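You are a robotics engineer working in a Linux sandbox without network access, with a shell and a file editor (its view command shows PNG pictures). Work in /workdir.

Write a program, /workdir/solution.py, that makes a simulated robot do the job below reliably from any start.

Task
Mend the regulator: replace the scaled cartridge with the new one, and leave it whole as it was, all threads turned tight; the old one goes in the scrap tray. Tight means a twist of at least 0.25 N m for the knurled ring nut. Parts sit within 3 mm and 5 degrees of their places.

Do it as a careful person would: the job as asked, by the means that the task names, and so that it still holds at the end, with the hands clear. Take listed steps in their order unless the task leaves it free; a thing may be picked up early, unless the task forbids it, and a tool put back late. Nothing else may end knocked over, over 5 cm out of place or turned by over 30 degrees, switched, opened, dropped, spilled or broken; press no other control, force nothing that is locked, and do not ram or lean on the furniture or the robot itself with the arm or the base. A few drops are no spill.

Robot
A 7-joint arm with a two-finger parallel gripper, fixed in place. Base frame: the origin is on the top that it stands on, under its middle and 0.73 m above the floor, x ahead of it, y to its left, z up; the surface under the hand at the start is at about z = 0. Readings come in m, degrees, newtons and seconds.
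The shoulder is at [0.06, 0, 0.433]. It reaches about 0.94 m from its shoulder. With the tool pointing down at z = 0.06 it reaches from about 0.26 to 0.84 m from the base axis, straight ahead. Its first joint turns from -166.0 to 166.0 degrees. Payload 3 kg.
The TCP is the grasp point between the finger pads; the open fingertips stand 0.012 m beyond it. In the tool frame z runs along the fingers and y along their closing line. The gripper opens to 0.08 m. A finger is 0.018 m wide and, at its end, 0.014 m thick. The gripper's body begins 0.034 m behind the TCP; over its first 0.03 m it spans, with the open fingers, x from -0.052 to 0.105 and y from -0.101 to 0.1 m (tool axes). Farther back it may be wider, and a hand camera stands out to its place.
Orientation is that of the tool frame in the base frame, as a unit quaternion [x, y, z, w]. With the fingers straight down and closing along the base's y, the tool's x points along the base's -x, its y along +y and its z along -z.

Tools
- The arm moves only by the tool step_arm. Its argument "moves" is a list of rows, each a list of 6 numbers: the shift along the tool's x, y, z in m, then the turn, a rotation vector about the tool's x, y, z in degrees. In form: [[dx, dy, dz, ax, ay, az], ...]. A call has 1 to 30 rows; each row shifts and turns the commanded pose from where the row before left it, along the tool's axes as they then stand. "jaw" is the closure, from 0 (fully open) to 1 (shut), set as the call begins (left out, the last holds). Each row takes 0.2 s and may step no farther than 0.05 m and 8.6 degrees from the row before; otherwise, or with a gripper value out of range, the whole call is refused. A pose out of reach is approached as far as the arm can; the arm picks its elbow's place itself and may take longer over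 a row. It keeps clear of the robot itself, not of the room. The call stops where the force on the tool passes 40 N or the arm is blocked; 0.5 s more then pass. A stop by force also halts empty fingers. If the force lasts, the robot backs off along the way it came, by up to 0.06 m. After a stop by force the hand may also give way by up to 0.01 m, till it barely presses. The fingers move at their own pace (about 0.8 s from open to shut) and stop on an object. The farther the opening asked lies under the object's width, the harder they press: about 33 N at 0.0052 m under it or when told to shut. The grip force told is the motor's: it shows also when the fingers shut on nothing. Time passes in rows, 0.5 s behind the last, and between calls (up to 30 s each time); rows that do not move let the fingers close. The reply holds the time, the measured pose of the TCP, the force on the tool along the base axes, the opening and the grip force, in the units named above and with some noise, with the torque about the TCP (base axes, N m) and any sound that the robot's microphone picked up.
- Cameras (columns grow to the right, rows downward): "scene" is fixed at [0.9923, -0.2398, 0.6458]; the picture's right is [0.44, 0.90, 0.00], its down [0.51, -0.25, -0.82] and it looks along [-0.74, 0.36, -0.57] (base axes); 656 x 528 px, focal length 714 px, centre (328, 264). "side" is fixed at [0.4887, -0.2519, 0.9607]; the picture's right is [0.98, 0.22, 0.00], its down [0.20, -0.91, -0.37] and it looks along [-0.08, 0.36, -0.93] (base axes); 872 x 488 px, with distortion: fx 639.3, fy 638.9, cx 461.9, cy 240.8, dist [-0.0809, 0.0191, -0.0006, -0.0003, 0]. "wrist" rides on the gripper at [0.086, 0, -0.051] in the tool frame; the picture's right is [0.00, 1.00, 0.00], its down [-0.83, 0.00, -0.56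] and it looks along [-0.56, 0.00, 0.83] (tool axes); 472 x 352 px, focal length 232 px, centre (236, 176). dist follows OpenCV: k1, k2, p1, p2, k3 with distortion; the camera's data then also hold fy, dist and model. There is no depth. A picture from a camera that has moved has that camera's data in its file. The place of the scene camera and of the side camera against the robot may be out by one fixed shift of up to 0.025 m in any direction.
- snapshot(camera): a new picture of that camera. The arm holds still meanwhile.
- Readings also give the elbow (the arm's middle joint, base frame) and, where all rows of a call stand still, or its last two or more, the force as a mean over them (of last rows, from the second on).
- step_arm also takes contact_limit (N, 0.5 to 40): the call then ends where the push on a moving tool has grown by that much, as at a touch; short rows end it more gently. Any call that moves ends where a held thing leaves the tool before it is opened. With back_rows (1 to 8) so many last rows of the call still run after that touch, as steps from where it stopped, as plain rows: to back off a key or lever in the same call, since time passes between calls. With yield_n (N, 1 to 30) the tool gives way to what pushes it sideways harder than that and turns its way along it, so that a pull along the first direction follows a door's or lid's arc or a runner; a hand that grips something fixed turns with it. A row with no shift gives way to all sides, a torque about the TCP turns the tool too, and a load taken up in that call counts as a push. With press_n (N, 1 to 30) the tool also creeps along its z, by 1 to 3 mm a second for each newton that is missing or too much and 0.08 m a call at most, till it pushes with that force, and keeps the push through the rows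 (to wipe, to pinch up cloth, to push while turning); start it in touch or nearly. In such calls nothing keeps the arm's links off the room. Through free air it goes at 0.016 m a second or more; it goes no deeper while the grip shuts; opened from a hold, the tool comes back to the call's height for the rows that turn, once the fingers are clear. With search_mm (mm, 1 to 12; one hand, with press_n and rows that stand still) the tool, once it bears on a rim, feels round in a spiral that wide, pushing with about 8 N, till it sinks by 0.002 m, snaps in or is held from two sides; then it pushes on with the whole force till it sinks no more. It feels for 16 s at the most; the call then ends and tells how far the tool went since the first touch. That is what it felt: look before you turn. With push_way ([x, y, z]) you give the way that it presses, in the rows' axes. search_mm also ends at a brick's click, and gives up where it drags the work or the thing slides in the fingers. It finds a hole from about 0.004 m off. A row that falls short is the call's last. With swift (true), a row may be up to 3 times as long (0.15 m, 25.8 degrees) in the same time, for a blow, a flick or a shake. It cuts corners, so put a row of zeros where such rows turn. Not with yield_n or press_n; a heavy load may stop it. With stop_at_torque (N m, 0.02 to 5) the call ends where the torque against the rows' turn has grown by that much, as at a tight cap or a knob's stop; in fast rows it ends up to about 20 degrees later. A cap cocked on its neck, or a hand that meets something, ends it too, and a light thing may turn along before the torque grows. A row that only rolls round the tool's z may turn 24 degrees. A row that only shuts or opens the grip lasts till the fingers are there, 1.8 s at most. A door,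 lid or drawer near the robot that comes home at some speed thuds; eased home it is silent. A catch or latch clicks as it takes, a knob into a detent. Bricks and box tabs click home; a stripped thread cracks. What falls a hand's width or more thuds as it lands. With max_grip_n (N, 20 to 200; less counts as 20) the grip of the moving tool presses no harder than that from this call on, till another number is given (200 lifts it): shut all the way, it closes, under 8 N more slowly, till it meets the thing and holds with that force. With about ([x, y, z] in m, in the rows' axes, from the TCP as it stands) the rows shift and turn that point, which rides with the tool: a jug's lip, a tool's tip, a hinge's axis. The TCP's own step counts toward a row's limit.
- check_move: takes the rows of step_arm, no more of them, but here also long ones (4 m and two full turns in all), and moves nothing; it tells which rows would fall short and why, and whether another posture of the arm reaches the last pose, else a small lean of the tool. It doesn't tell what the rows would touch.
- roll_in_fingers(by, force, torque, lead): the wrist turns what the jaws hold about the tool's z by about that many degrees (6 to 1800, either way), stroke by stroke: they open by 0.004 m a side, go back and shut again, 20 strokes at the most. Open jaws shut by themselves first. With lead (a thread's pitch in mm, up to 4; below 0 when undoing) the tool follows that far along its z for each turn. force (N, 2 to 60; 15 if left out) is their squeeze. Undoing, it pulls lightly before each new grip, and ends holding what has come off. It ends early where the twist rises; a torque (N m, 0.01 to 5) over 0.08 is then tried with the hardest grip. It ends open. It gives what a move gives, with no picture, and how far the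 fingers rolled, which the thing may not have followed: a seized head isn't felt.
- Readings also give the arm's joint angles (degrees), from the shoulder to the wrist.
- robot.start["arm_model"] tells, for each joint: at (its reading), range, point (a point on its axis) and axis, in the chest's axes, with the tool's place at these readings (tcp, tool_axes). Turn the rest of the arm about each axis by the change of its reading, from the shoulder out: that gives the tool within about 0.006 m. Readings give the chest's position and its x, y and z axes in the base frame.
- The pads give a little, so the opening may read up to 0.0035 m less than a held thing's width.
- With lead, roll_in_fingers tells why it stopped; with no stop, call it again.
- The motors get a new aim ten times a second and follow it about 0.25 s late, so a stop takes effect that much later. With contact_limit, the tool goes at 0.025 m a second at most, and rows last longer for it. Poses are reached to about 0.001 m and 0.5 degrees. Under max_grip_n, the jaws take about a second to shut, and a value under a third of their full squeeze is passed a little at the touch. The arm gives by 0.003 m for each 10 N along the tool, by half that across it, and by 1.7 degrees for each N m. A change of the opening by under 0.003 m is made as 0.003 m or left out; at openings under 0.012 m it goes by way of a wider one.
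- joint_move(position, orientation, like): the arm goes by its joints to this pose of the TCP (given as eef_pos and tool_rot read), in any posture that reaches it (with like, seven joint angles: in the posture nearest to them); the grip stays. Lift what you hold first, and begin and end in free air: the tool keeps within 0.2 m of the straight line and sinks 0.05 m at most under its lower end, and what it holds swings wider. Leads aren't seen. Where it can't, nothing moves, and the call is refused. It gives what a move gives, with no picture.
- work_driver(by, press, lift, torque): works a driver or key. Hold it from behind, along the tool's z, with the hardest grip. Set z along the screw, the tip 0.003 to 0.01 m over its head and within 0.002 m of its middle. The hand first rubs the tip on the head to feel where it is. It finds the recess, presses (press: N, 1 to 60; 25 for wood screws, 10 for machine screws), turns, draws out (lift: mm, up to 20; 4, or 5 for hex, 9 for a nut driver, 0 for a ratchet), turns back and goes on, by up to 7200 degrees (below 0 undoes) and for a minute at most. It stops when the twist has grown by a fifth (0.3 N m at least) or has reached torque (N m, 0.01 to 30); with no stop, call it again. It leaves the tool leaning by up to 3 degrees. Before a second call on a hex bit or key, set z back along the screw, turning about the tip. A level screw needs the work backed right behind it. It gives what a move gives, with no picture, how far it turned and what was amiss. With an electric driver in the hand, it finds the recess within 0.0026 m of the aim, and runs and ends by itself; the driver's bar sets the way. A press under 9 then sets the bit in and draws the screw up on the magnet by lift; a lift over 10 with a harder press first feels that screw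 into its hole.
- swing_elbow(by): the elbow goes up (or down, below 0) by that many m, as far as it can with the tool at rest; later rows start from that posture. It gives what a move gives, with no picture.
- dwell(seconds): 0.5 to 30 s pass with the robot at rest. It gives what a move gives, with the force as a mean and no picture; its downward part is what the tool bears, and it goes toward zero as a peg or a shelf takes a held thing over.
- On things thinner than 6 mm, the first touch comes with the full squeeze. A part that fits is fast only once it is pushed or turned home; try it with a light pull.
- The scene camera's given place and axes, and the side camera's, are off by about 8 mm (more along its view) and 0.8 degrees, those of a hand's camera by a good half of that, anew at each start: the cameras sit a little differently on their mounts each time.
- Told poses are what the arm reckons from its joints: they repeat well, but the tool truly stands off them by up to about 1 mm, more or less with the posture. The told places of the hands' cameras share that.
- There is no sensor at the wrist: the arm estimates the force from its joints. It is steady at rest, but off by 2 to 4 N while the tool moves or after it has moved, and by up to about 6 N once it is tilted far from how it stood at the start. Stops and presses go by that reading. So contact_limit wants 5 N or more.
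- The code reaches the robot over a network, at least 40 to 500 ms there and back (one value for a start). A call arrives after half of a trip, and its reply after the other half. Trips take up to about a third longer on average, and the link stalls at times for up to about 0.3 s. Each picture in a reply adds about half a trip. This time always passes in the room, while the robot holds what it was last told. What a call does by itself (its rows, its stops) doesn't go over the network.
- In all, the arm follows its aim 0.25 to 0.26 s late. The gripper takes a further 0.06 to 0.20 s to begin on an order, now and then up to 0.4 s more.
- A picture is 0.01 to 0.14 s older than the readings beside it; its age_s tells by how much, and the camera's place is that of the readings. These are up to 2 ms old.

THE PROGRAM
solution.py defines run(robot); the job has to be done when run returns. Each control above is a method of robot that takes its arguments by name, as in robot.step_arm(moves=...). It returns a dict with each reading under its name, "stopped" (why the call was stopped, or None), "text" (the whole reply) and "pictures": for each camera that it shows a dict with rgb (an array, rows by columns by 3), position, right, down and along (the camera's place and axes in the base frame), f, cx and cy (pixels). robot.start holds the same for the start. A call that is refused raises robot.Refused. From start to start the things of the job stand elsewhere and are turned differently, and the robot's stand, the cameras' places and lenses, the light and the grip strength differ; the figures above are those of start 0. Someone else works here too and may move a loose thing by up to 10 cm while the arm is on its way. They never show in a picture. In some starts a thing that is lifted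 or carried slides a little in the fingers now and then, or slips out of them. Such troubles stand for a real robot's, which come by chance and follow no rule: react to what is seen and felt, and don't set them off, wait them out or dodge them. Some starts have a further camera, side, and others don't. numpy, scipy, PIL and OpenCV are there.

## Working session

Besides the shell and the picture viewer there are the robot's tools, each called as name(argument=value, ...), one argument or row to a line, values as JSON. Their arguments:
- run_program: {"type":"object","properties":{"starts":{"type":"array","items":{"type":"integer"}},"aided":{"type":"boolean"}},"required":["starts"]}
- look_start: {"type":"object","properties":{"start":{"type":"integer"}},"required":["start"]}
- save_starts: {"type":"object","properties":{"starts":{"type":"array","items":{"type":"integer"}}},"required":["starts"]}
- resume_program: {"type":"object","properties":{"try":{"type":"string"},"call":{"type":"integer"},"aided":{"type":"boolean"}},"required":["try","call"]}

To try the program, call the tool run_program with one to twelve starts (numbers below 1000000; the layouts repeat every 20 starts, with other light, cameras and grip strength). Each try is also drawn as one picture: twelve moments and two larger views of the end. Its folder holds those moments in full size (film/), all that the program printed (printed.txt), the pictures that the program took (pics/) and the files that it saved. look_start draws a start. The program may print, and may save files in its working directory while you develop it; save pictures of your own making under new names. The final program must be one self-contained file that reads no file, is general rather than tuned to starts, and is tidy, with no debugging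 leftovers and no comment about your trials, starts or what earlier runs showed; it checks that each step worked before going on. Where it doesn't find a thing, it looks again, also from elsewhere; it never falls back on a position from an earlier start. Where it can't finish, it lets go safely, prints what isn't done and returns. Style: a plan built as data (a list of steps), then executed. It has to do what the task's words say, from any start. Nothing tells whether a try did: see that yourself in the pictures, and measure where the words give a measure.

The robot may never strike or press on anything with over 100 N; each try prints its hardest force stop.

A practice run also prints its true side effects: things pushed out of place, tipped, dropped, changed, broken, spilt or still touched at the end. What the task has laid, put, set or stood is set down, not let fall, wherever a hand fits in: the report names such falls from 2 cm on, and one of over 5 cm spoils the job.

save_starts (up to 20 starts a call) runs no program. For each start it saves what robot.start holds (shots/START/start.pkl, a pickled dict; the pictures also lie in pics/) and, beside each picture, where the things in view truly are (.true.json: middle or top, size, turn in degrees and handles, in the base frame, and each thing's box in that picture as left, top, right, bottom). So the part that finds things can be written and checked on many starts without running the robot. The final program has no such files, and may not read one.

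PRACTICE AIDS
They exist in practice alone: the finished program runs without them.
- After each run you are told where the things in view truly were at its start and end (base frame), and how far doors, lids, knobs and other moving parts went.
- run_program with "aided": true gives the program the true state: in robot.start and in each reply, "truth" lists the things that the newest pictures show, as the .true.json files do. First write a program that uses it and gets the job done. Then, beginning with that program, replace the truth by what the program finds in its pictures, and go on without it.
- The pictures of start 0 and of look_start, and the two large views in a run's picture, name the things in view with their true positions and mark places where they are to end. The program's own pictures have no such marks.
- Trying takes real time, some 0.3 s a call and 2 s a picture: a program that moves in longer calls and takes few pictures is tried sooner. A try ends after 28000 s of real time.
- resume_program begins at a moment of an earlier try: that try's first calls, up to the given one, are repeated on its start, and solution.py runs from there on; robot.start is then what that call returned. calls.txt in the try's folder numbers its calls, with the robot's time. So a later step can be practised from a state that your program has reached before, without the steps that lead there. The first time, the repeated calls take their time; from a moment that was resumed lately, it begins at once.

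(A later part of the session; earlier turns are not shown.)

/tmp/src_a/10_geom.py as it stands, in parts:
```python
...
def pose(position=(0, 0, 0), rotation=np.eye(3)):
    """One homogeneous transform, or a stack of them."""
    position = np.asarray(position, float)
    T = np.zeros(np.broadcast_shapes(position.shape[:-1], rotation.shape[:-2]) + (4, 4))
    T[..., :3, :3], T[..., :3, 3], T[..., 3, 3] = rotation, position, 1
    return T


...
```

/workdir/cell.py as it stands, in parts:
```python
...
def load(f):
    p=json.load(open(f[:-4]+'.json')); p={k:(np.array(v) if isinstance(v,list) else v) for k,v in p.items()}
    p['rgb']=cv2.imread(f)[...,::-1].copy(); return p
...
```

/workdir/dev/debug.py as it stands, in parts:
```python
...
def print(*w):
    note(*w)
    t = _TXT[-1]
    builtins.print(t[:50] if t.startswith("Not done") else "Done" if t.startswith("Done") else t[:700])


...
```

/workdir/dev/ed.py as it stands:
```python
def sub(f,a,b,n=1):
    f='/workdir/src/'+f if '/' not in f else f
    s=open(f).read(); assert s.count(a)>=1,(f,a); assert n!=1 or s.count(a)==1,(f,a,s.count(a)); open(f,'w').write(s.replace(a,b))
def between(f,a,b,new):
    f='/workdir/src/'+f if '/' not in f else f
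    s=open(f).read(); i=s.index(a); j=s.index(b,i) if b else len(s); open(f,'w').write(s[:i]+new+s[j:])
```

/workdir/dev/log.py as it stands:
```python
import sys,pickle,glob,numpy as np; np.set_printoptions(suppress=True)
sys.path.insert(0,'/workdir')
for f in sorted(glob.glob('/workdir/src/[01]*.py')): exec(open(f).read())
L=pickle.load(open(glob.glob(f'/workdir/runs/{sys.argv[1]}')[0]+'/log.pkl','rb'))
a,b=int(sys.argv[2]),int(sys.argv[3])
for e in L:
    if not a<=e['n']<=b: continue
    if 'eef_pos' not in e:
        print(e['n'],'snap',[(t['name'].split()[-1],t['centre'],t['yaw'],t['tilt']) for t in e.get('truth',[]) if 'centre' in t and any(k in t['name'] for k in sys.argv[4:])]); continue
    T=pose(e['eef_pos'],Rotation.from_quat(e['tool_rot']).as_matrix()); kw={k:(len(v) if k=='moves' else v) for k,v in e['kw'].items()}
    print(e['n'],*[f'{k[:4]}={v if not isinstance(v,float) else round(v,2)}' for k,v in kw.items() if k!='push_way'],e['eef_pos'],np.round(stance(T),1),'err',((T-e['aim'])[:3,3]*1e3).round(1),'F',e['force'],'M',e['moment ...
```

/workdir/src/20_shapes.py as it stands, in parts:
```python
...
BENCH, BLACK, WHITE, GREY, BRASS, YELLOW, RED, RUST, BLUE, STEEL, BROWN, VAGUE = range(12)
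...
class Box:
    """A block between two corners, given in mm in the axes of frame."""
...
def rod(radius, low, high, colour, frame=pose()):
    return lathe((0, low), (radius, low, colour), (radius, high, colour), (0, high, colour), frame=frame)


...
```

View /workdir/runs/068_start338/film.png

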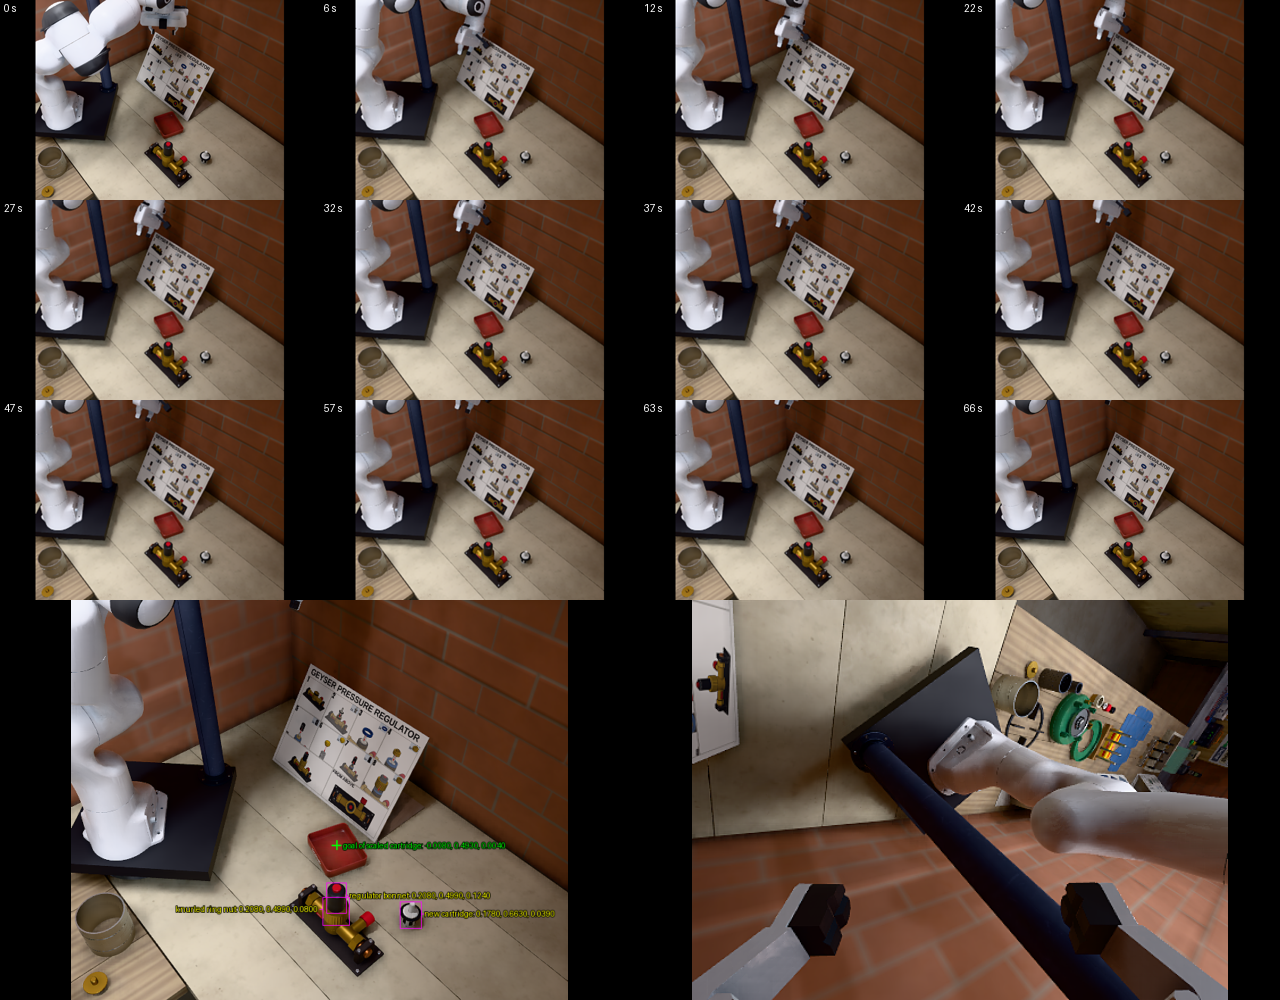

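```bash
cd /workdir && python3 dev/log.py '068_start338' 1 12 | cut -c1-420; cat runs/068_start338/log.txt | head; cat src/40_cell.py
```

```text
1 snap []
2 move=3 [-0.2198, 0.4477, 0.4679] [0.1 0. ] err [ 0.2 -0.2 -0.2] F [-0.5, 0.4, -2.2] M 0.12 0.08 
3 posi=[-0.20265206485162, 0.36331860304247643, 0.30444950015392147] like=[80.5979142161664, 19.92728318106745, 53.05, 119.82680294593811, -24.009497576348167, 84.75759271940501, -98.19702722812337] orie=[0.8032009630919817, 0.5139922592893211, 0.14405563696796655, 0.26443930066562643] [-0.2024, 0.363, 0.3044] [-113.9   -2.8] err [  17.6  -84.9 -163.7] F [-0.7, -1.3, -2.9] M -0.08 0.08 
4 move=1 jaw=0.0 [-0.2026, 0.3631, 0.3043] [-113.8   -3. ] err [ 0.1 -0.2 -0.1] F [-0.6, -1.4, -2.4] M -0.02 0.08 
5 move=10 cont=16 [-0.2027, 0.3638, 0.3446] [-113.8   -3. ] err [-0.1  0.5  0.2] F [-1.2, -0.3, -4.0] M 0.1 0.08 
6 snap []
7 move=1 jaw=0.0 [-0.2027, 0.3638, 0.3445] [-113.8   -3. ] err [-0.1  0.5  0.1] F [-1.1, -0.3, -4.0] M 0.1 0.08 
8 move=7 cont=16 [-0.2025, 0.3633, 0.364] [-113.8   -3. ] err [ 0.1 -0.  -0.4] F [-1.6, -0.7, -3.4] M 0.06 0.08 
9 snap []
10 move=1 jaw=0.0 [-0.2025, 0.3633, 0.3639] [-113.8   -3. ] err [ 0.1 -0.  -0.5] F [-1.6, -0.6, -3.4] M 0.05 0.08 
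11 move=7 cont=16 [-0.2023, 0.3636, 0.3847] [-113.8   -3. ] err [0.3 0.3 0.2] F [-0.4, 1.7, -1.8] M -0.12 0.08 
12 snap []
   3 ('find_regulator',) the hand did not get through: it found no way there; nothing moved
   6 ('find_regulator',) the hand did not get through: it found no way there; nothing moved
   9 ('find_regulator',) the hand did not get through: it found no way there; nothing moved
   12 ('find_regulator',) the hand did not get through: it found no way there; nothing moved
   15 ('find_regulator',) the hand did not get through: it found no way there; nothing moved
   18 ('find_regulator',) the hand did not get through: it found no way there; nothing moved
   21 ('find_regulator',) the hand did not get through: it found no way there; nothing moved
   24 ('find_regulator',) the hand did not get through: it found no way there; nothing moved
   27 ('find_regulator',) the hand did not get through: it found no way there; nothing moved
   30 ('find_regulator',) the hand did not get through: it found no way there; nothing moved
# ---------------------------------------------------------------- the work cell


@dataclass(frozen=True)
class Part:
    seat: float             # the height of its foot in the whole regulator
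    grip: float             # how far over its foot it is taken
    sink: float             # how far under that the fingertips end while it stands
    width: float            # the opening in that grip
    righting: float         # the tilt from which it falls back on its foot
    reversible: bool = False


PARTS = {
    "old cartridge": Part(0.035, 0.062, 0.011, 0.0112, 12),
    "new cartridge": Part(0.035, 0.062, 0.011, 0.0112, 12),
    "slip ring": Part(0.078, 0.004, 0.0025, 0.046, 50, True),
    "spring seat": Part(0.082, 0.006, -0.0005, 0.029, 40),
    "spring": Part(0.094, 0.019, 0.008, 0.025, 15, True),
    "spring button": Part(0.128, 0.010, 0.003, 0.026, 20),
    "bonnet": Part(0.087, 0.052, 0.012, 0.037, 25),
    "bare bonnet": Part(0.087, 0.052, 0.012, 0.037, 25),
    "ring nut": Part(0.070, 0.020, -0.003, 0.0545, 35),
}
HALVES = ("bare bonnet", "ring nut")  # these count as one part, the bonnet, unless a fall has parted them
STACK = ["new cartridge", "slip ring", "spring seat", "spring", "spring button", "bonnet"]
GRAZING, CLEAR, ROOMY = 0.002, 0.007, 0.025


@dataclass(eq=False)
class Thing:
    """where is one of regulator (in its place there), bench (upright on it), tray, hand, astray and nowhere."""
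    name: str
    pose: np.ndarray        # in the base frame; while it is in the hand, in the tool frame
    where: str = "bench"
    shape: list = None
    known: bool = True      # whether the pose holds

    def __post_init__(self):
        self.shape = self.shape or SHAPES[self.name]

    @property
    def place(self):
        return self.pose[:3, 3]

    @property
    def points(self):
        return np.vstack([solid.points for solid in self.shape])

    @property
    def corners(self):
        return grid(*zip(self.points.min(0), self.points.max(0)))

    @property
    def bottom(self):
        return moved(self.pose, self.points)[:, 2].min()

    @property
    def core(self):
        """A point in the thing's bulk, in its own frame."""
        return min(self.corners[:, 2].mean(), 0.04) * UP

    @property
    def middle(self):
        return moved(self.pose, [self.core])[0]

    @property
    def part(self):
        """How it is handled. A bonnet is taken by its neck clear of the ring nut, or else by its flange."""
        part = PARTS[self.name]
        if self.name == "bonnet":
            neck = max(part.grip, nut_height(self.shape) + 0.046)
            return replace(part, grip=neck) if neck < 0.068 else replace(part, grip=0.003, width=0.047)
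        return replace(part, grip=0.02) if self.name == "bare bonnet" and tilt(self.pose) > 120 else part

    def distance(self, points):
        """From each point to this thing; for far points a lower bound."""
        local, corners = moved(inverse(self.pose), points), self.corners
        distance = length(local - np.clip(local, corners[0], corners[-1]))
        near = distance < 0.1
        distance[near] = np.min([solid.distance(local[near]) for solid in self.shape], 0)
        return distance

    def balls(self):
        """Balls (x, y, z, radius) that roughly fill a round part."""
        radius, (low, high) = 0.6 * self.corners[-1, 0], self.corners[[0, -1], 2]
        centres = np.vstack([CIRCLE[::4] * radius + z * UP for z in np.linspace(low, high, 4)])
        return np.c_[moved(self.pose, centres), np.full(len(centres), radius)]


def hand_balls():
    """Balls that fill the gripper's body, its camera and the wrist."""
    body = [(0, y, z, r) for y in np.linspace(-0.083, 0.083, 9) for z, r in ((-0.053, 0.021), (-0.085, 0.026))]
    camera = [(0.086, 0, -0.053, 0.022), (0.055, 0, -0.066, 0.018), (-0.03, 0, -0.06, 0.02)]
    wrist = [(0, 0, -0.125, 0.048), (0, 0.06, -0.125, 0.03), (0, -0.06, -0.125, 0.03), (0, 0, -0.17, 0.055),
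             (0, 0, -0.22, 0.065), (0, 0, -0.25, 0.06)]
    return np.array(body + camera + wrist)


def finger_balls(opening):
    """Balls that line the fingers at an opening, or at each of some openings."""
    balls = np.array([(x, side * y, z, 0.002) for side in (-1, 1) for x in (-0.007, 0, 0.007)
                      for z, back in ((0.01, 0.012), (0, 0.014), (-0.012, 0.022), (-0.028, 0.028))
                      for y in (0.002, back / 2, back)])
    return balls + np.multiply.outer(opening / 2, np.sign(balls) * (0, 1, 0, 0))


def tip_depth(lean):
    """How far the fingertips reach under the TCP."""
    return 0.012 * np.cos(np.radians(lean)) + 0.009 * np.abs(np.sin(np.radians(lean)))


class Cell:
    """Where things stand, and how much room that leaves the arm."""

    def __init__(self, kinematics):
        self.kinematics = kinematics
        self.things = {name: Thing(name, pose(), known=name == "stand") for name in SHAPES}
        for name in PARTS:
            self[name].where = "bench" if name == "new cartridge" else "nowhere" if name in HALVES else "regulator"

    def __getitem__(self, name):
        return self.things[name]

    def at(self, where):
        return [thing for thing in self.things.values() if thing.where == where]

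    def lost(self):
        return [thing for thing in self.things.values() if not thing.known and thing.where != "nowhere"]

    def besides(self, *things):
        """All other things whose place in the cell is known."""
        return [other for other in self.things.values()
                if other.known and other.where != "hand" and other not in things]

    def stack(self):
        """The regulator and the parts in it, from the bottom up."""
        return [self["regulator"]] + self.at("regulator")

    def exchange(self, gone, come):
        """Books some things in the stead of others; they are to be looked for where the first of those was."""
        for name in come:
            self[name].pose, self[name].where, self[name].known = self[gone[0]].pose, "astray", False
        for name in gone:
            self[name].where, self[name].known = "nowhere", False

    def seat(self, name):
        return raised(self["regulator"].pose, PARTS[name].seat)

    def anchor(self):
        """Places the walls and the parts of the whole regulator by where the regulator has been found."""
        self["regulator"].known, self["walls"].known, self["walls"].pose = True, True, self["regulator"].pose
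        for thing in self.at("regulator"):
            thing.pose, thing.known = self.seat(thing.name), True

    @property
    def level(self):
        return self["regulator"].place[2]

    @property
    def floor(self):
        """The hand keeps over this height: that of the bench, or of any lost thing that may stand on it."""
        return self.level + max([0] + [thing.corners[-1, 2] + 0.015 for thing in self.lost() if thing.name != "walls"])

    def distance(self, points, things, floor=-np.inf):
        flat = points.reshape(-1, 3)
        return np.min([thing.distance(flat) for thing in things] + [flat[:, 2] - floor], 0).reshape(points.shape[:-1])

    def gap(self, tools, balls, things, floor=-np.inf):
        """For each tool pose, the least distance from balls that ride on the tool to some things."""
        return (self.distance(moved(tools, balls[..., :3]), things, floor) - balls[..., 3]).min(1)

    def room(self, tools, opening, gripped=None, crossing=None):
        """The clearance at each tool pose; a joint near its limit counts like an obstacle.

        Where things are gripped, the fingers may come close to what is firm: the bench, the tray and the regulator.
        On a crossing, given by its joint angles, the hand keeps over any part that someone may have put in its way."""
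        if crossing is None:
            (joints, margin), floor = self.kinematics.solve(tools), self.floor
        else:
            joints, margin, floor = crossing, np.full(len(tools), np.inf), max(self.floor, self.level + 0.07)
        _, points, axes = self.kinematics.forward(joints)
        forearm = np.linspace(points[:, 5], points[:, 3], 6, axis=1)
        forearm = np.hstack([forearm, forearm[:, :3] + 0.065 * axes[:, 5:6]])  # it bulges along the sixth joint's axis
        things, fingers = self.besides(*gripped or ()), finger_balls(opening)
        gaps = [margin * 1.4 * MM, self.distance(forearm, things, floor).min(1) - 0.075,
                self.gap(tools, hand_balls(), things, floor)]
        if gripped is None:
            load = [thing.balls() for thing in self.at("hand")]
            gaps.append(self.gap(tools, np.vstack([fingers] + load), things, floor))
        else:
            firm = [thing for thing in things if thing in self.stack() or thing.name == "tray"]
            gaps.append(self.gap(tools, fingers, [thing for thing in things if thing not in firm]) + 3 * MM)
            gap = self.gap(raised(tools, 2 * MM), fingers, firm, floor)
            gaps.append(np.select([gap > MM, gap > -MM], [np.inf, GRAZING]))
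        return np.min(gaps, 0)

    def headroom(self, thing, others):
        """How far a part must go straight up to be well clear of what is round it."""
        radius = length(moved(thing.pose, thing.points)[:, :2] - thing.middle[:2]).max()
        points = np.vstack([moved(other.pose, other.points) for other in others])
        close = length(points[:, :2] - thing.middle[:2]) < radius + 0.012
        return max(points[close, 2].max(initial=self.level + 0.05) + 0.025 - thing.bottom, 0.05)

    def overhung(self, thing):
        """Whether a loose part lies partly under the regulator, so that it cannot be lifted straight up."""
        points = moved(raised(thing.pose, np.arange(0.01, 0.06, 0.005)), 0.9 * thing.points + 0.1 * thing.core)
        return thing.where != "regulator" and self.distance(points, [self["regulator"]]).min() <= 0

    def hover(self, tool):
        """The pose over a grip from which the camera sees the part and the fingers clear all others."""
        return raised(tool, max(0.055, self.level + 0.105 - tool[2, 3]))

    def route(self, start, joints, goal, opening):
        """The lowest clear way from one tool pose to another: straight up, across by the joints, straight down.

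        Gives the poses at both ends of the way across and the joint angles at its end, or None."""
        enough = min(0.02, self.room(np.array([start, goal]), opening).min() - 2 * MM)
        drift = joints - self.kinematics.solve(start[None])[0][0]
        best, best_room = None, min(enough, 2 * MM) - MM
        for height in np.arange(min(start[2, 3], goal[2, 3]), 0.5, 0.02):
            up, down = (raised(T, max(height - T[2, 3], 0)) for T in (start, goal))
            first, last = self.kinematics.solve(np.array([up, down]))[0]
            across = np.linspace(first + drift, last, 50)
            tools = self.kinematics.forward(across)[0]
            tools = pose(np.linspace(up[:3, 3] - tools[0, :3, 3], np.zeros(3), len(tools))) @ tools
            room = min(self.room(tools, opening, crossing=across).min(),
                       self.room(np.array(line(start, up, 0.015) + line(goal, down, 0.015)), opening).min())
            if room >= enough:
                return up, down, last
            if room > best_room + MM:
                best, best_room = (up, down, last), room
        return best
```

```bash
cd /workdir && ls runs/068_start338/pics | head; python3 - <<'E'
import pickle,numpy as np
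for s in range(20):
    st=pickle.load(open(f'shots/{s}/start.pkl','rb'))
    print(s,st['eef_pos'],np.round(st['joint angles']),list(st['pictures']))
E
```

```text
000_scene.json
000_scene.png
000_side.json
000_side.png
000_wrist.json
000_wrist.png
001_wrist.json
001_wrist.png
010_wrist.json
010_wrist.png
0 [0.4194, 0.2915, 0.4141] [ 37. -13.   2. 136.   0.  57.  39.] ['scene', 'wrist', 'side']
1 [0.1908, 0.4499, 0.4039] [ 71. -12.   2. 136.   0.  56.  73.] ['scene', 'wrist', 'side']
2 [0.4218, 0.1829, 0.3846] [ 26. -21.   1. 148.   1.  53.  26.] ['scene', 'wrist', 'side']
3 [0.4372, 0.088, 0.3811] [ 12. -25.   1. 152.   1.  53.  13.] ['scene', 'wrist', 'side']
4 [0.4397, 0.1526, 0.4377] [ 20. -24.   2. 143.   1.  62.  21.] ['scene', 'wrist', 'side']
5 [0.3361, 0.3533, 0.3671] [ 48. -12.   4. 142.   1.  50.  51.] ['scene', 'wrist', 'side']
6 [0.3199, 0.3966, 0.3726] [ 53.  -8.   4. 137.   1.  51.  56.] ['scene', 'wrist', 'side']
7 [0.4409, -0.0338, 0.3566] [ -5. -23.  -0. 154.  -0.  48.  -5.] ['scene', 'wrist', 'side']
8 [0.3375, -0.236, 0.3463] [-40. -26.   0. 158.   0.  47. -40.] ['scene', 'wrist', 'side']
9 [0.4539, 0.2378, 0.3656] [ 28. -10.   3. 140.   1.  50.  31.] ['scene', 'wrist', 'side']
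10 [-0.0483, 0.4315, 0.4204] [ 61. -23.  41. 138.  17.  60.  91.] ['scene', 'wrist', 'side']
11 [0.4401, -0.0376, 0.3778] [ -6. -25.  -0. 153.   0.  52.  -6.] ['scene', 'wrist', 'side']
12 [0.0785, -0.3711, 0.4249] [-87. -31.  -0. 150.  -0.  61. -87.] ['scene', 'wrist', 'side']
13 [0.5186, 0.2104, 0.3525] [ 24.  -2.   1. 133.   0.  49.  25.] ['scene', 'wrist', 'side']
14 [0.4435, 0.3414, 0.3985] [ 40.  -4.   2. 128.   0.  56.  42.] ['scene', 'wrist', 'side']
15 [0.4145, -0.3112, 0.3471] [-41.  -6.  -0. 140.   0.  47. -41.] ['scene', 'wrist', 'side']
16 [0.2545, 0.3839, 0.4143] [ 61. -19.   2. 142.   1.  57.  62.] ['scene', 'wrist', 'side']
17 [0.3531, 0.3114, 0.4389] [ 45. -21.   2. 140.   1.  61.  46.] ['scene', 'wrist', 'side']
18 [0.2259, 0.3118, 0.385] [ 61. -32.   1. 157.   1.  55.  62.] ['scene', 'wrist', 'side']
19 [-0.1345, 0.4662, 0.3934] [ 58.  -8.  53. 130.   8.  55. 107.] ['scene', 'wrist', 'side']
```

```bash
cd /workdir && cat runs/068_start338/pics/000_scene.json | head -c 600; echo; ls runs/068_start338; grep -n "stand" -A8 src/20_shapes.py | head -40; cat src/50_picture.py | sed -n 1,90p
```

```text
{"position": [0.885, 0.5164, 1.0857], "right": [-0.0682, 0.9977, 0.0], "down": [0.7193, 0.0492, -0.693], "along": [-0.6914, -0.0473, -0.721], "f": 725.3, "cx": 328.0, "cy": 264.0, "age_s": 0.115}
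calls.txt
film
film.png
log.pkl
log.txt
pics
printed.txt
solution.py
134:    "stand": [Box((-216, -115, 0), (148, 228, 100), VAGUE)] + rod(95, 0, 430, VAGUE, pose((0.04, 0, 0))),
135-    "walls": [Box((-850, 490, 0), (690, 590, 1000), VAGUE), Box((590, -400, 0), (690, 490, 1000), VAGUE),
136-              Box((-850, -400, 0), (-750, 490, 1000), VAGUE)],
137-    "regulator": regulator_shape(),
138-    "tray": tray_shape(),
139-    "leaflet": leaflet_shape(),
140-    "old cartridge": cartridge_shape(BROWN, GREY),
141-    "new cartridge": cartridge_shape(WHITE, BLACK),
142-    "slip ring": lathe((17.8, 0), (23.2, 0, BLUE), (23.2, 8.2, BLUE), (17.8, 8.2, BLUE), (17.8, 0, BLUE)),
# ---------------------------------------------------------------- pictures

# How each colour looks beside the bench: its usual brightness, redness and blueness; the spreads of brightness
# (down and up), redness and blueness; how redness goes with brightness; how blueness goes with those two.
COLOURS = np.array([
    [ 0.03, -0.01,  0.01,  0.35,  0.11,  0.03,  0.03, -0.13,  0.04, -1.17],  # bench
    [-1.99,  0.25, -0.06,  0.31,  0.71,  0.09,  0.16, -0.21, -0.08, -0.95],  # black
    [ 0.13, -0.06,  0.13,  0.48,  0.10,  0.03,  0.03, -0.11,  0.04, -0.93],  # white
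    [-0.81,  0.13, -0.19,  0.35,  0.24,  0.04,  0.09, -0.20, -0.19, -1.83],  # grey
    [-0.70,  0.27, -1.12,  0.45,  0.39,  0.05,  0.18, -0.18,  0.16, -1.42],  # brass
    [-0.09,  0.16, -1.29,  0.30,  0.20,  0.03,  0.19, -0.11, -0.24, -3.92],  # yellow
    [-0.86,  1.39,  0.22,  0.29,  0.32,  0.20,  0.17, -0.26,  0.56,  0.85],  # red
    [-0.98,  0.86, -0.32,  0.23,  0.27,  0.14,  0.15, -0.33,  0.52,  0.24],  # rust
    [-1.44, -0.73,  0.77,  0.42,  0.40,  0.24,  0.05,  0.20, -0.13, -0.20],  # blue
    [-0.31, -0.03,  0.09,  0.55,  0.25,  0.06,  0.05, -0.17, -0.01, -1.22],  # steel
    [-0.52,  0.27, -0.64,  0.43,  0.16,  0.05,  0.12, -0.18,  0.10, -1.76],  # brown
    [ 0.42,  0.02, -0.32,  0.15,  0.12,  0.07,  0.09, -0.10,  0.00, -3.60],  # glare on brass
    [-1.40,  0.41, -0.85,  0.45,  0.30,  0.06,  0.20, -0.12, -0.60, -1.50],  # shade on brass and its like
    [-0.88,  0.13, -0.18,  0.45,  0.40,  0.07,  0.13, -0.18, -0.02, -1.40],  # coils that mirror the bench
])
GLARE, SHADE, COILS = range(VAGUE, len(COLOURS))
BLENDS = ((BRASS, GLARE, 0.3), (YELLOW, GLARE, 0.1), (BRASS, SHADE, 0.6), (BROWN, SHADE, 0.4), (GREY, SHADE, 0.3),
          (STEEL, COILS, 0.8))
ROUGHNESS = {BENCH: (-2.8, 0.3), STEEL: (-0.9, 0.5), COILS: (-0.4, 0.35)}  # means and spreads; the others vary widely


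def colour_odds(features):
    """The log likelihood of each colour at each pixel; the last, VAGUE, stands for any of them."""
    odds = []
    for colour, row in enumerate(COLOURS.astype(np.float32)):
        light, red, blue = np.moveaxis(features[..., :3] - row[:3], -1, 0)
        misses = (np.minimum(light, 0), np.maximum(light, 0),
                  red - row[7] * light, blue - row[8] * light - row[9] * red)
        square = sum((miss / spread) ** 2 for miss, spread in zip(misses, row[3:7]))
        mean, spread = ROUGHNESS.get(colour, (-1.9, 0.9))
        rough = (1 + ((features[..., 3] - mean) / spread) ** 2 / 5) ** -3 / spread
        odds.append((1 + square / 5) ** -4 / (row[3:5].mean() * row[5] * row[6]) * rough)
    for colour, look, share in BLENDS:
        odds[colour] += share * odds[look]
    anything = np.mean(odds[:VAGUE], 0) + 0.02
    return np.log(np.dstack([0.95 * p + 0.05 * anything for p in odds[:VAGUE]] + [anything]))


def camera_pose(data):
    axes = np.array([data["right"], data["down"], data["along"]]).T
    return pose(data["position"], Rotation.from_matrix(axes).as_matrix())


class Picture:
    """A picture of the wrist camera, which sits on the tool as mount says."""

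    def __init__(self, data, tool, opening, mount):
        self.rgb = data["rgb"].astype(np.float32)
        self.tool, self.mount = tool, mount
        self.hand = [Thing("fingers", tool, shape=finger_shape(opening))]
        self.focal = np.array([data["f"], data.get("fy", data["f"])])
        self.centre = np.array([data["cx"], data["cy"]]) - 0.5
        self.distortion = np.array(data.get("dist", np.zeros(5)), float)
        self.size = np.array(self.rgb.shape[1::-1])
        self.odds = colour_odds(self.describe())

    def describe(self):
        """Each pixel's brightness and tints, relative to the bench, and its roughness."""
        red, green, blue = np.moveaxis(cv2.GaussianBlur(self.rgb, (0, 0), 0.7) + 10, -1, 0)
        light = np.log((red + green) / 2)
        disc = cv2.getStructuringElement(cv2.MORPH_ELLIPSE, (9, 9))
        stripes = cv2.morphologyEx(light, cv2.MORPH_CLOSE, disc) - cv2.morphologyEx(light, cv2.MORPH_OPEN, disc)
        stripes = cv2.morphologyEx(cv2.GaussianBlur(stripes, (0, 0), 1), cv2.MORPH_OPEN, disc[1:-1, 1:-1])
        features = np.dstack([light, 2 * (red - green) / (red + green), 2 * (blue - green) / (blue + green),
                              np.log(stripes + 0.05)])
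        pixels = grid(*(np.arange(0, n, 8) for n in self.size))
        floor, seen = self.on_level(pixels, 0), features[pixels[:, 1], pixels[:, 0]]
        bench = seen[(length(floor) > 0.25) & (length(floor) < 0.85) & (floor[:, 0] > -0.1)]
        bench = bench if len(bench) > 50 else seen
        bench = bench[(bench[:, 0] > np.percentile(bench[:, 0], 40)) & (bench[:, 3] <= np.percentile(bench[:, 3], 70))]
        return features - np.median(bench if len(bench) else seen, 0).astype(np.float32) * np.float32([1, 1, 1, 0])

    def on_level(self, pixels, height):
        origin, rays = self.camera[:3, 3], self.rays(pixels)
        return origin + rays * ((height - origin[2]) / np.minimum(rays[:, 2:], -1e-3))

    @property
    def camera(self):
        return self.tool @ self.mount

    def project(self, points):
        p = moved(inverse(self.camera), points)
        xy = p[..., :2] / np.maximum(p[..., 2:], 0.005)
        if self.distortion.any():
            k1, k2, p1, p2, k3 = self.distortion
```

```bash
cd /workdir && cat > dev/aim.py <<'E'
import glob, json, re, pickle, numpy as np
reg={}
for s in range(20):
    t=json.load(open(glob.glob(f'shots/{s}/pics/*scene.true.json')[0]))
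    t=t if isinstance(t,list) else t.get('things',t)
    reg[s]=[x for x in t if 'nut' in x['name']][0]['centre']
rows={}
for d in sorted(glob.glob('runs/*_start*')):
    n=int(d.split('start')[1])
    try:
        c=json.load(open(d+'/pics/000_scene.json')); w=json.load(open(d+'/pics/000_wrist.json'))
    except Exception: continue
    p,a=np.array(c['position']),np.array(c['along']); q=p-a*p[2]/a[2]
    rows.setdefault(n,(q,np.array(w['position'])))
b=lambda p:np.degrees(np.arctan2(p[1],p[0]))
for s in range(20):
    v=[(round(b(q)-b(reg[s])),round(np.hypot(*(q[:2]-reg[s][:2]))*100),round(b(w)-b(reg[s]))) for n,(q,w) in rows.items() if n%20==s]
    v=np.array(v)
    print(s,round(b(reg[s])),round(np.hypot(*reg[s][:2]),2),'n',len(v),'aim db',v[:,0].min(),v[:,0].max(),'cm',v[:,1].max(),'hand db',v[:,2].min(),v[:,2].max())
E
python3 dev/aim.py
```

```text
0 6 0.5 n 6 aim db 22 63 cm 46 hand db -47 50
1 58 0.46 n 6 aim db 35 56 cm 38 hand db -22 48
2 6 0.5 n 6 aim db -10 34 cm 29 hand db -43 55
3 13 0.46 n 6 aim db 36 55 cm 39 hand db -38 35
4 -24 0.43 n 6 aim db 22 58 cm 40 hand db -10 52
5 51 0.32 n 7 aim db -30 13 cm 20 hand db -34 40
6 62 0.52 n 6 aim db 14 35 cm 32 hand db -13 44
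7 6 0.5 n 6 aim db 4 39 cm 33 hand db -23 49
8 -30 0.41 n 7 aim db -47 41 cm 31 hand db -26 47
9 22 0.54 n 6 aim db 17 53 cm 43 hand db -31 47
10 62 0.52 n 5 aim db 19 42 cm 35 hand db -16 55
11 12 0.51 n 5 aim db 7 13 cm 36 hand db -18 27
12 -83 0.45 n 6 aim db 14 37 cm 28 hand db -46 9
13 6 0.5 n 5 aim db 3 15 cm 29 hand db -40 35
14 69 0.43 n 5 aim db -22 9 cm 28 hand db -25 34
15 -36 0.35 n 6 aim db 0 36 cm 44 hand db -36 44
16 51 0.32 n 5 aim db -26 -6 cm 20 hand db -32 35
17 51 0.32 n 5 aim db -32 4 cm 23 hand db -1 25
18 67 0.54 n 4 aim db 27 42 cm 37 hand db -1 57
19 69 0.43 n 4 aim db -23 13 cm 42 hand db -30 47
```

```bash
cd /workdir && python3 - <<'E'
from PIL import Image
import glob
fs=['runs/068_start338/pics/000_scene.png','runs/068_start338/pics/000_side.png','shots/19/pics/'+[f.split('/')[-1] for f in glob.glob('shots/19/pics/*scene.png')][0],'runs/068_start332/pics/000_scene.png']
im=Image.new('RGB',(1312,1056))
for i,f in enumerate(fs):
    a=Image.open(f).convert('RGB'); a.thumbnail((656,528)); im.paste(a,((i%2)*656,(i//2)*528))
im.save('v/post.png')
E
python3 - <<'E'
import pickle
st=pickle.load(open('/workdir/shots/18/start.pkl','rb')); print(st['arm_model']); print([k for k in st])
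E
```

```text
{'at': [61.09, -31.86, 0.89, 156.89, 0.59, 54.94, 61.52], 'range': [[-164.0, 164.0], [-99.0, 99.0], [-164.0, 164.0], [6.0, 174.0], [-164.0, 164.0], [-33.0, 179.0], [-209.0, 119.0]], 'point': [[0.06, 0.0, 0.0], [0.06, 0.0, 0.0], [-0.0206, -0.146, 0.2684], [0.0121, -0.0841, 0.312], [0.1839, 0.2343, 0.1591], [0.1839, 0.2343, 0.1591], [0.2259, 0.3117, 0.0521]], 'axis': [[0.0, 0.0, 1.0], [-0.8754, 0.4835, 0.0], [-0.2552, -0.4621, 0.8493], [-0.8816, 0.4719, -0.0082], [0.3906, 0.7197, -0.5741], [-0.8788, 0.4771, 0.0003], [0.0, 0.0005, -1.0]], 'slides': [False, False, False, False, False, False, False], 'tcp': [0.2259, 0.3117, -0.0479], 'tool_axes': [[-1.0, 0.0003, 0.0], [0.0003, 1.0, 0.0005], [0.0, 0.0005, -1.0]]}
['stopped', 'text', 'time_s', 'eef_pos', 'tool_rot', 'force', 'moment', 'opening', 'grasp_force', 'joint angles', 'elbow', 'chest position', 'chest axes', 'pictures', 'arm_model']
```

View /workdir/v/post.png

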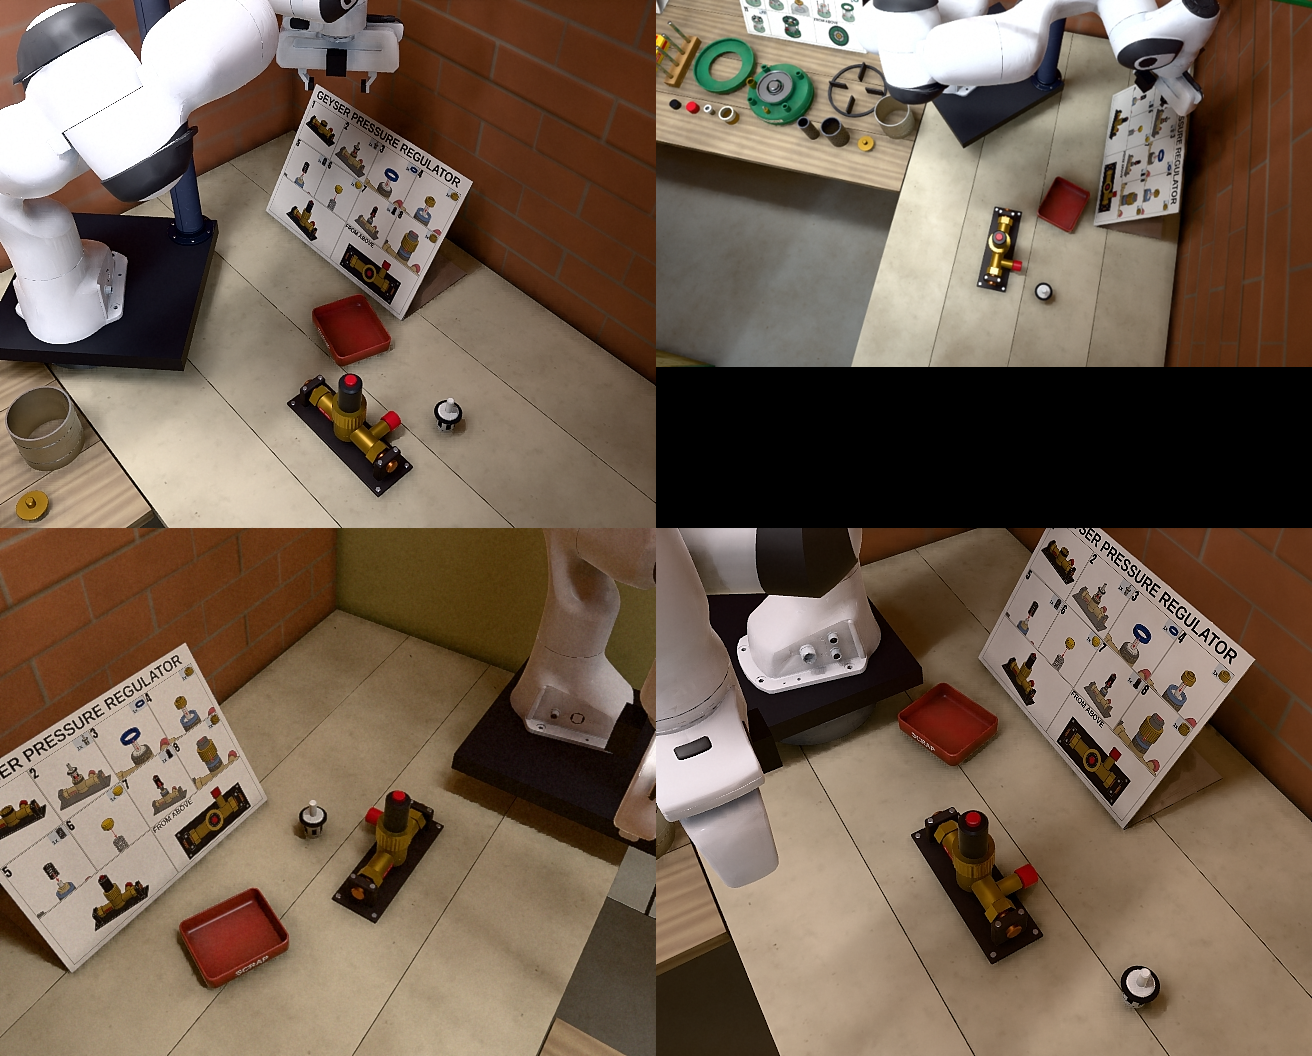

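```bash
cd /workdir && python3 - <<'E'
import json,numpy as np,cv2
def ray(c,u,v):
    if 'dist' in c:
        K=np.array([[c.get('fx',c['f']),0,c['cx']],[0,c['fy'],c['cy']],[0,0,1]]); x,y=cv2.undistortPoints(np.array([[[u,v]]],float),K,np.array(c['dist']))[0,0]
    else: x,y=(u-c['cx'])/c['f'],(v-c['cy'])/c['f']
    return np.array(c['position']),x*np.array(c['right'])+y*np.array(c['down'])+np.array(c['along'])
c=json.load(open('runs/068_start338/pics/000_scene.json'))
for u,v in ((190,228),(177,226),(203,226),(216,222),(187,358)):
    p,d=ray(c,u,v); print((u,v),(p+d*(0.10-p[2])/d[2]).round(3))
c=json.load(open('runs/068_start338/pics/000_side.json')); s=872/656
for u,v in ((1047-656,80),(1062-656,88)):
    p,d=ray(c,u*s,v*s); print('side',(p+d*(0.10-p[2])/d[2]).round(3))
E
grep -n "^def rod" -A6 src/20_shapes.py; grep -n "home" src/*.py; ls runs/068_start338/film
```

```text
(190, 228) [-0.14   0.172  0.1  ]
(177, 226) [-0.144  0.146  0.1  ]
(203, 226) [-0.148  0.197  0.1  ]
(216, 222) [-0.161  0.221  0.1  ]
(187, 358) [0.174 0.231 0.1  ]
side [-0.155  0.18   0.1  ]
side [-0.177  0.225  0.1  ]
61:def rod(radius, low, high, colour, frame=pose()):
62-    return lathe((0, low), (radius, low, colour), (radius, high, colour), (0, high, colour), frame=frame)
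63-
64-
65-def cartridge_shape(body, flange):
66-    return lathe((0, 0.5), (14.5, 0.5, body), (14.5, 9, body), (14.5, 24, VAGUE), (14.5, 39.3, body),
67-                 (22.9, 39.3, flange), (22.9, 42, flange), (16.3, 42, flange), (16.3, 45.6, body), (15.3, 46.6, body),
src/30_arm.py:13:        self.home = np.array(model["at"])
src/30_arm.py:25:        for point, axis, angles in zip(self.points, self.axes, np.radians(joints - self.home).T):
src/64_job.py:15:        self.home = self.arm.tool
src/64_job.py:60:        self.travel(self.home, FULL_OPENING)
src/64_job.py:234:        """Turns the ring nut home, and on till it withstands a firm twist in two grips in a row."""
src/64_job.py:252:            raise Setback("the ring nut jams before it is home")
00_0s.png
01_6s.png
02_12s.png
03_22s.png
04_27s.png
05_32s.png
06_37s.png
07_42s.png
08_47s.png
09_57s.png
10_63s.png
11_66s.png
```

```bash
cd /workdir && python3 - <<'E'
import sys; sys.path.insert(0,'dev')
from ed import sub
sub('src/20_shapes.py','''    "stand": [Box((-216, -115, 0), (148, 228, 100), VAGUE)] + rod(95, 0, 430, VAGUE, pose((0.04, 0, 0))),
''','''    "stand": [Box((-216, -115, 0), (148, 228, 100), VAGUE)] + rod(95, 0, 430, VAGUE, pose((0.04, 0, 0)))
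    + rod(30, 100, 1000, VAGUE, pose((-0.155, 0.175, 0))),
''')
E
python3 - <<'E'
import json,numpy as np,cv2,glob
fs=sorted(glob.glob('/workdir/runs/068_start338/pics/*_wrist.png'))
out=[]
for f in [fs[0],fs[2],fs[-1]]+['/workdir/runs/068_start338/pics/000_scene.png']:
    c=json.load(open(f[:-3]+'json')); im=cv2.imread(f)
    R=np.array([c['right'],c['down'],c['along']])
    for z in np.arange(.1,1.01,.05):
        p=R@(np.array([-.155,.175,z])-c['position'])
        if p[2]>.03: cv2.circle(im,(int(c['cx']+c['f']*p[0]/p[2]),int(c['cy']+c['f']*p[1]/p[2])),int(c['f']*.03/p[2]),(0,255,0),1)
    out.append(cv2.resize(im,(472,352)))
cv2.imwrite('/workdir/v/post2.png',np.vstack([np.hstack(out[:2]),np.hstack(out[2:])]))
E
```

```text
(no output)
```

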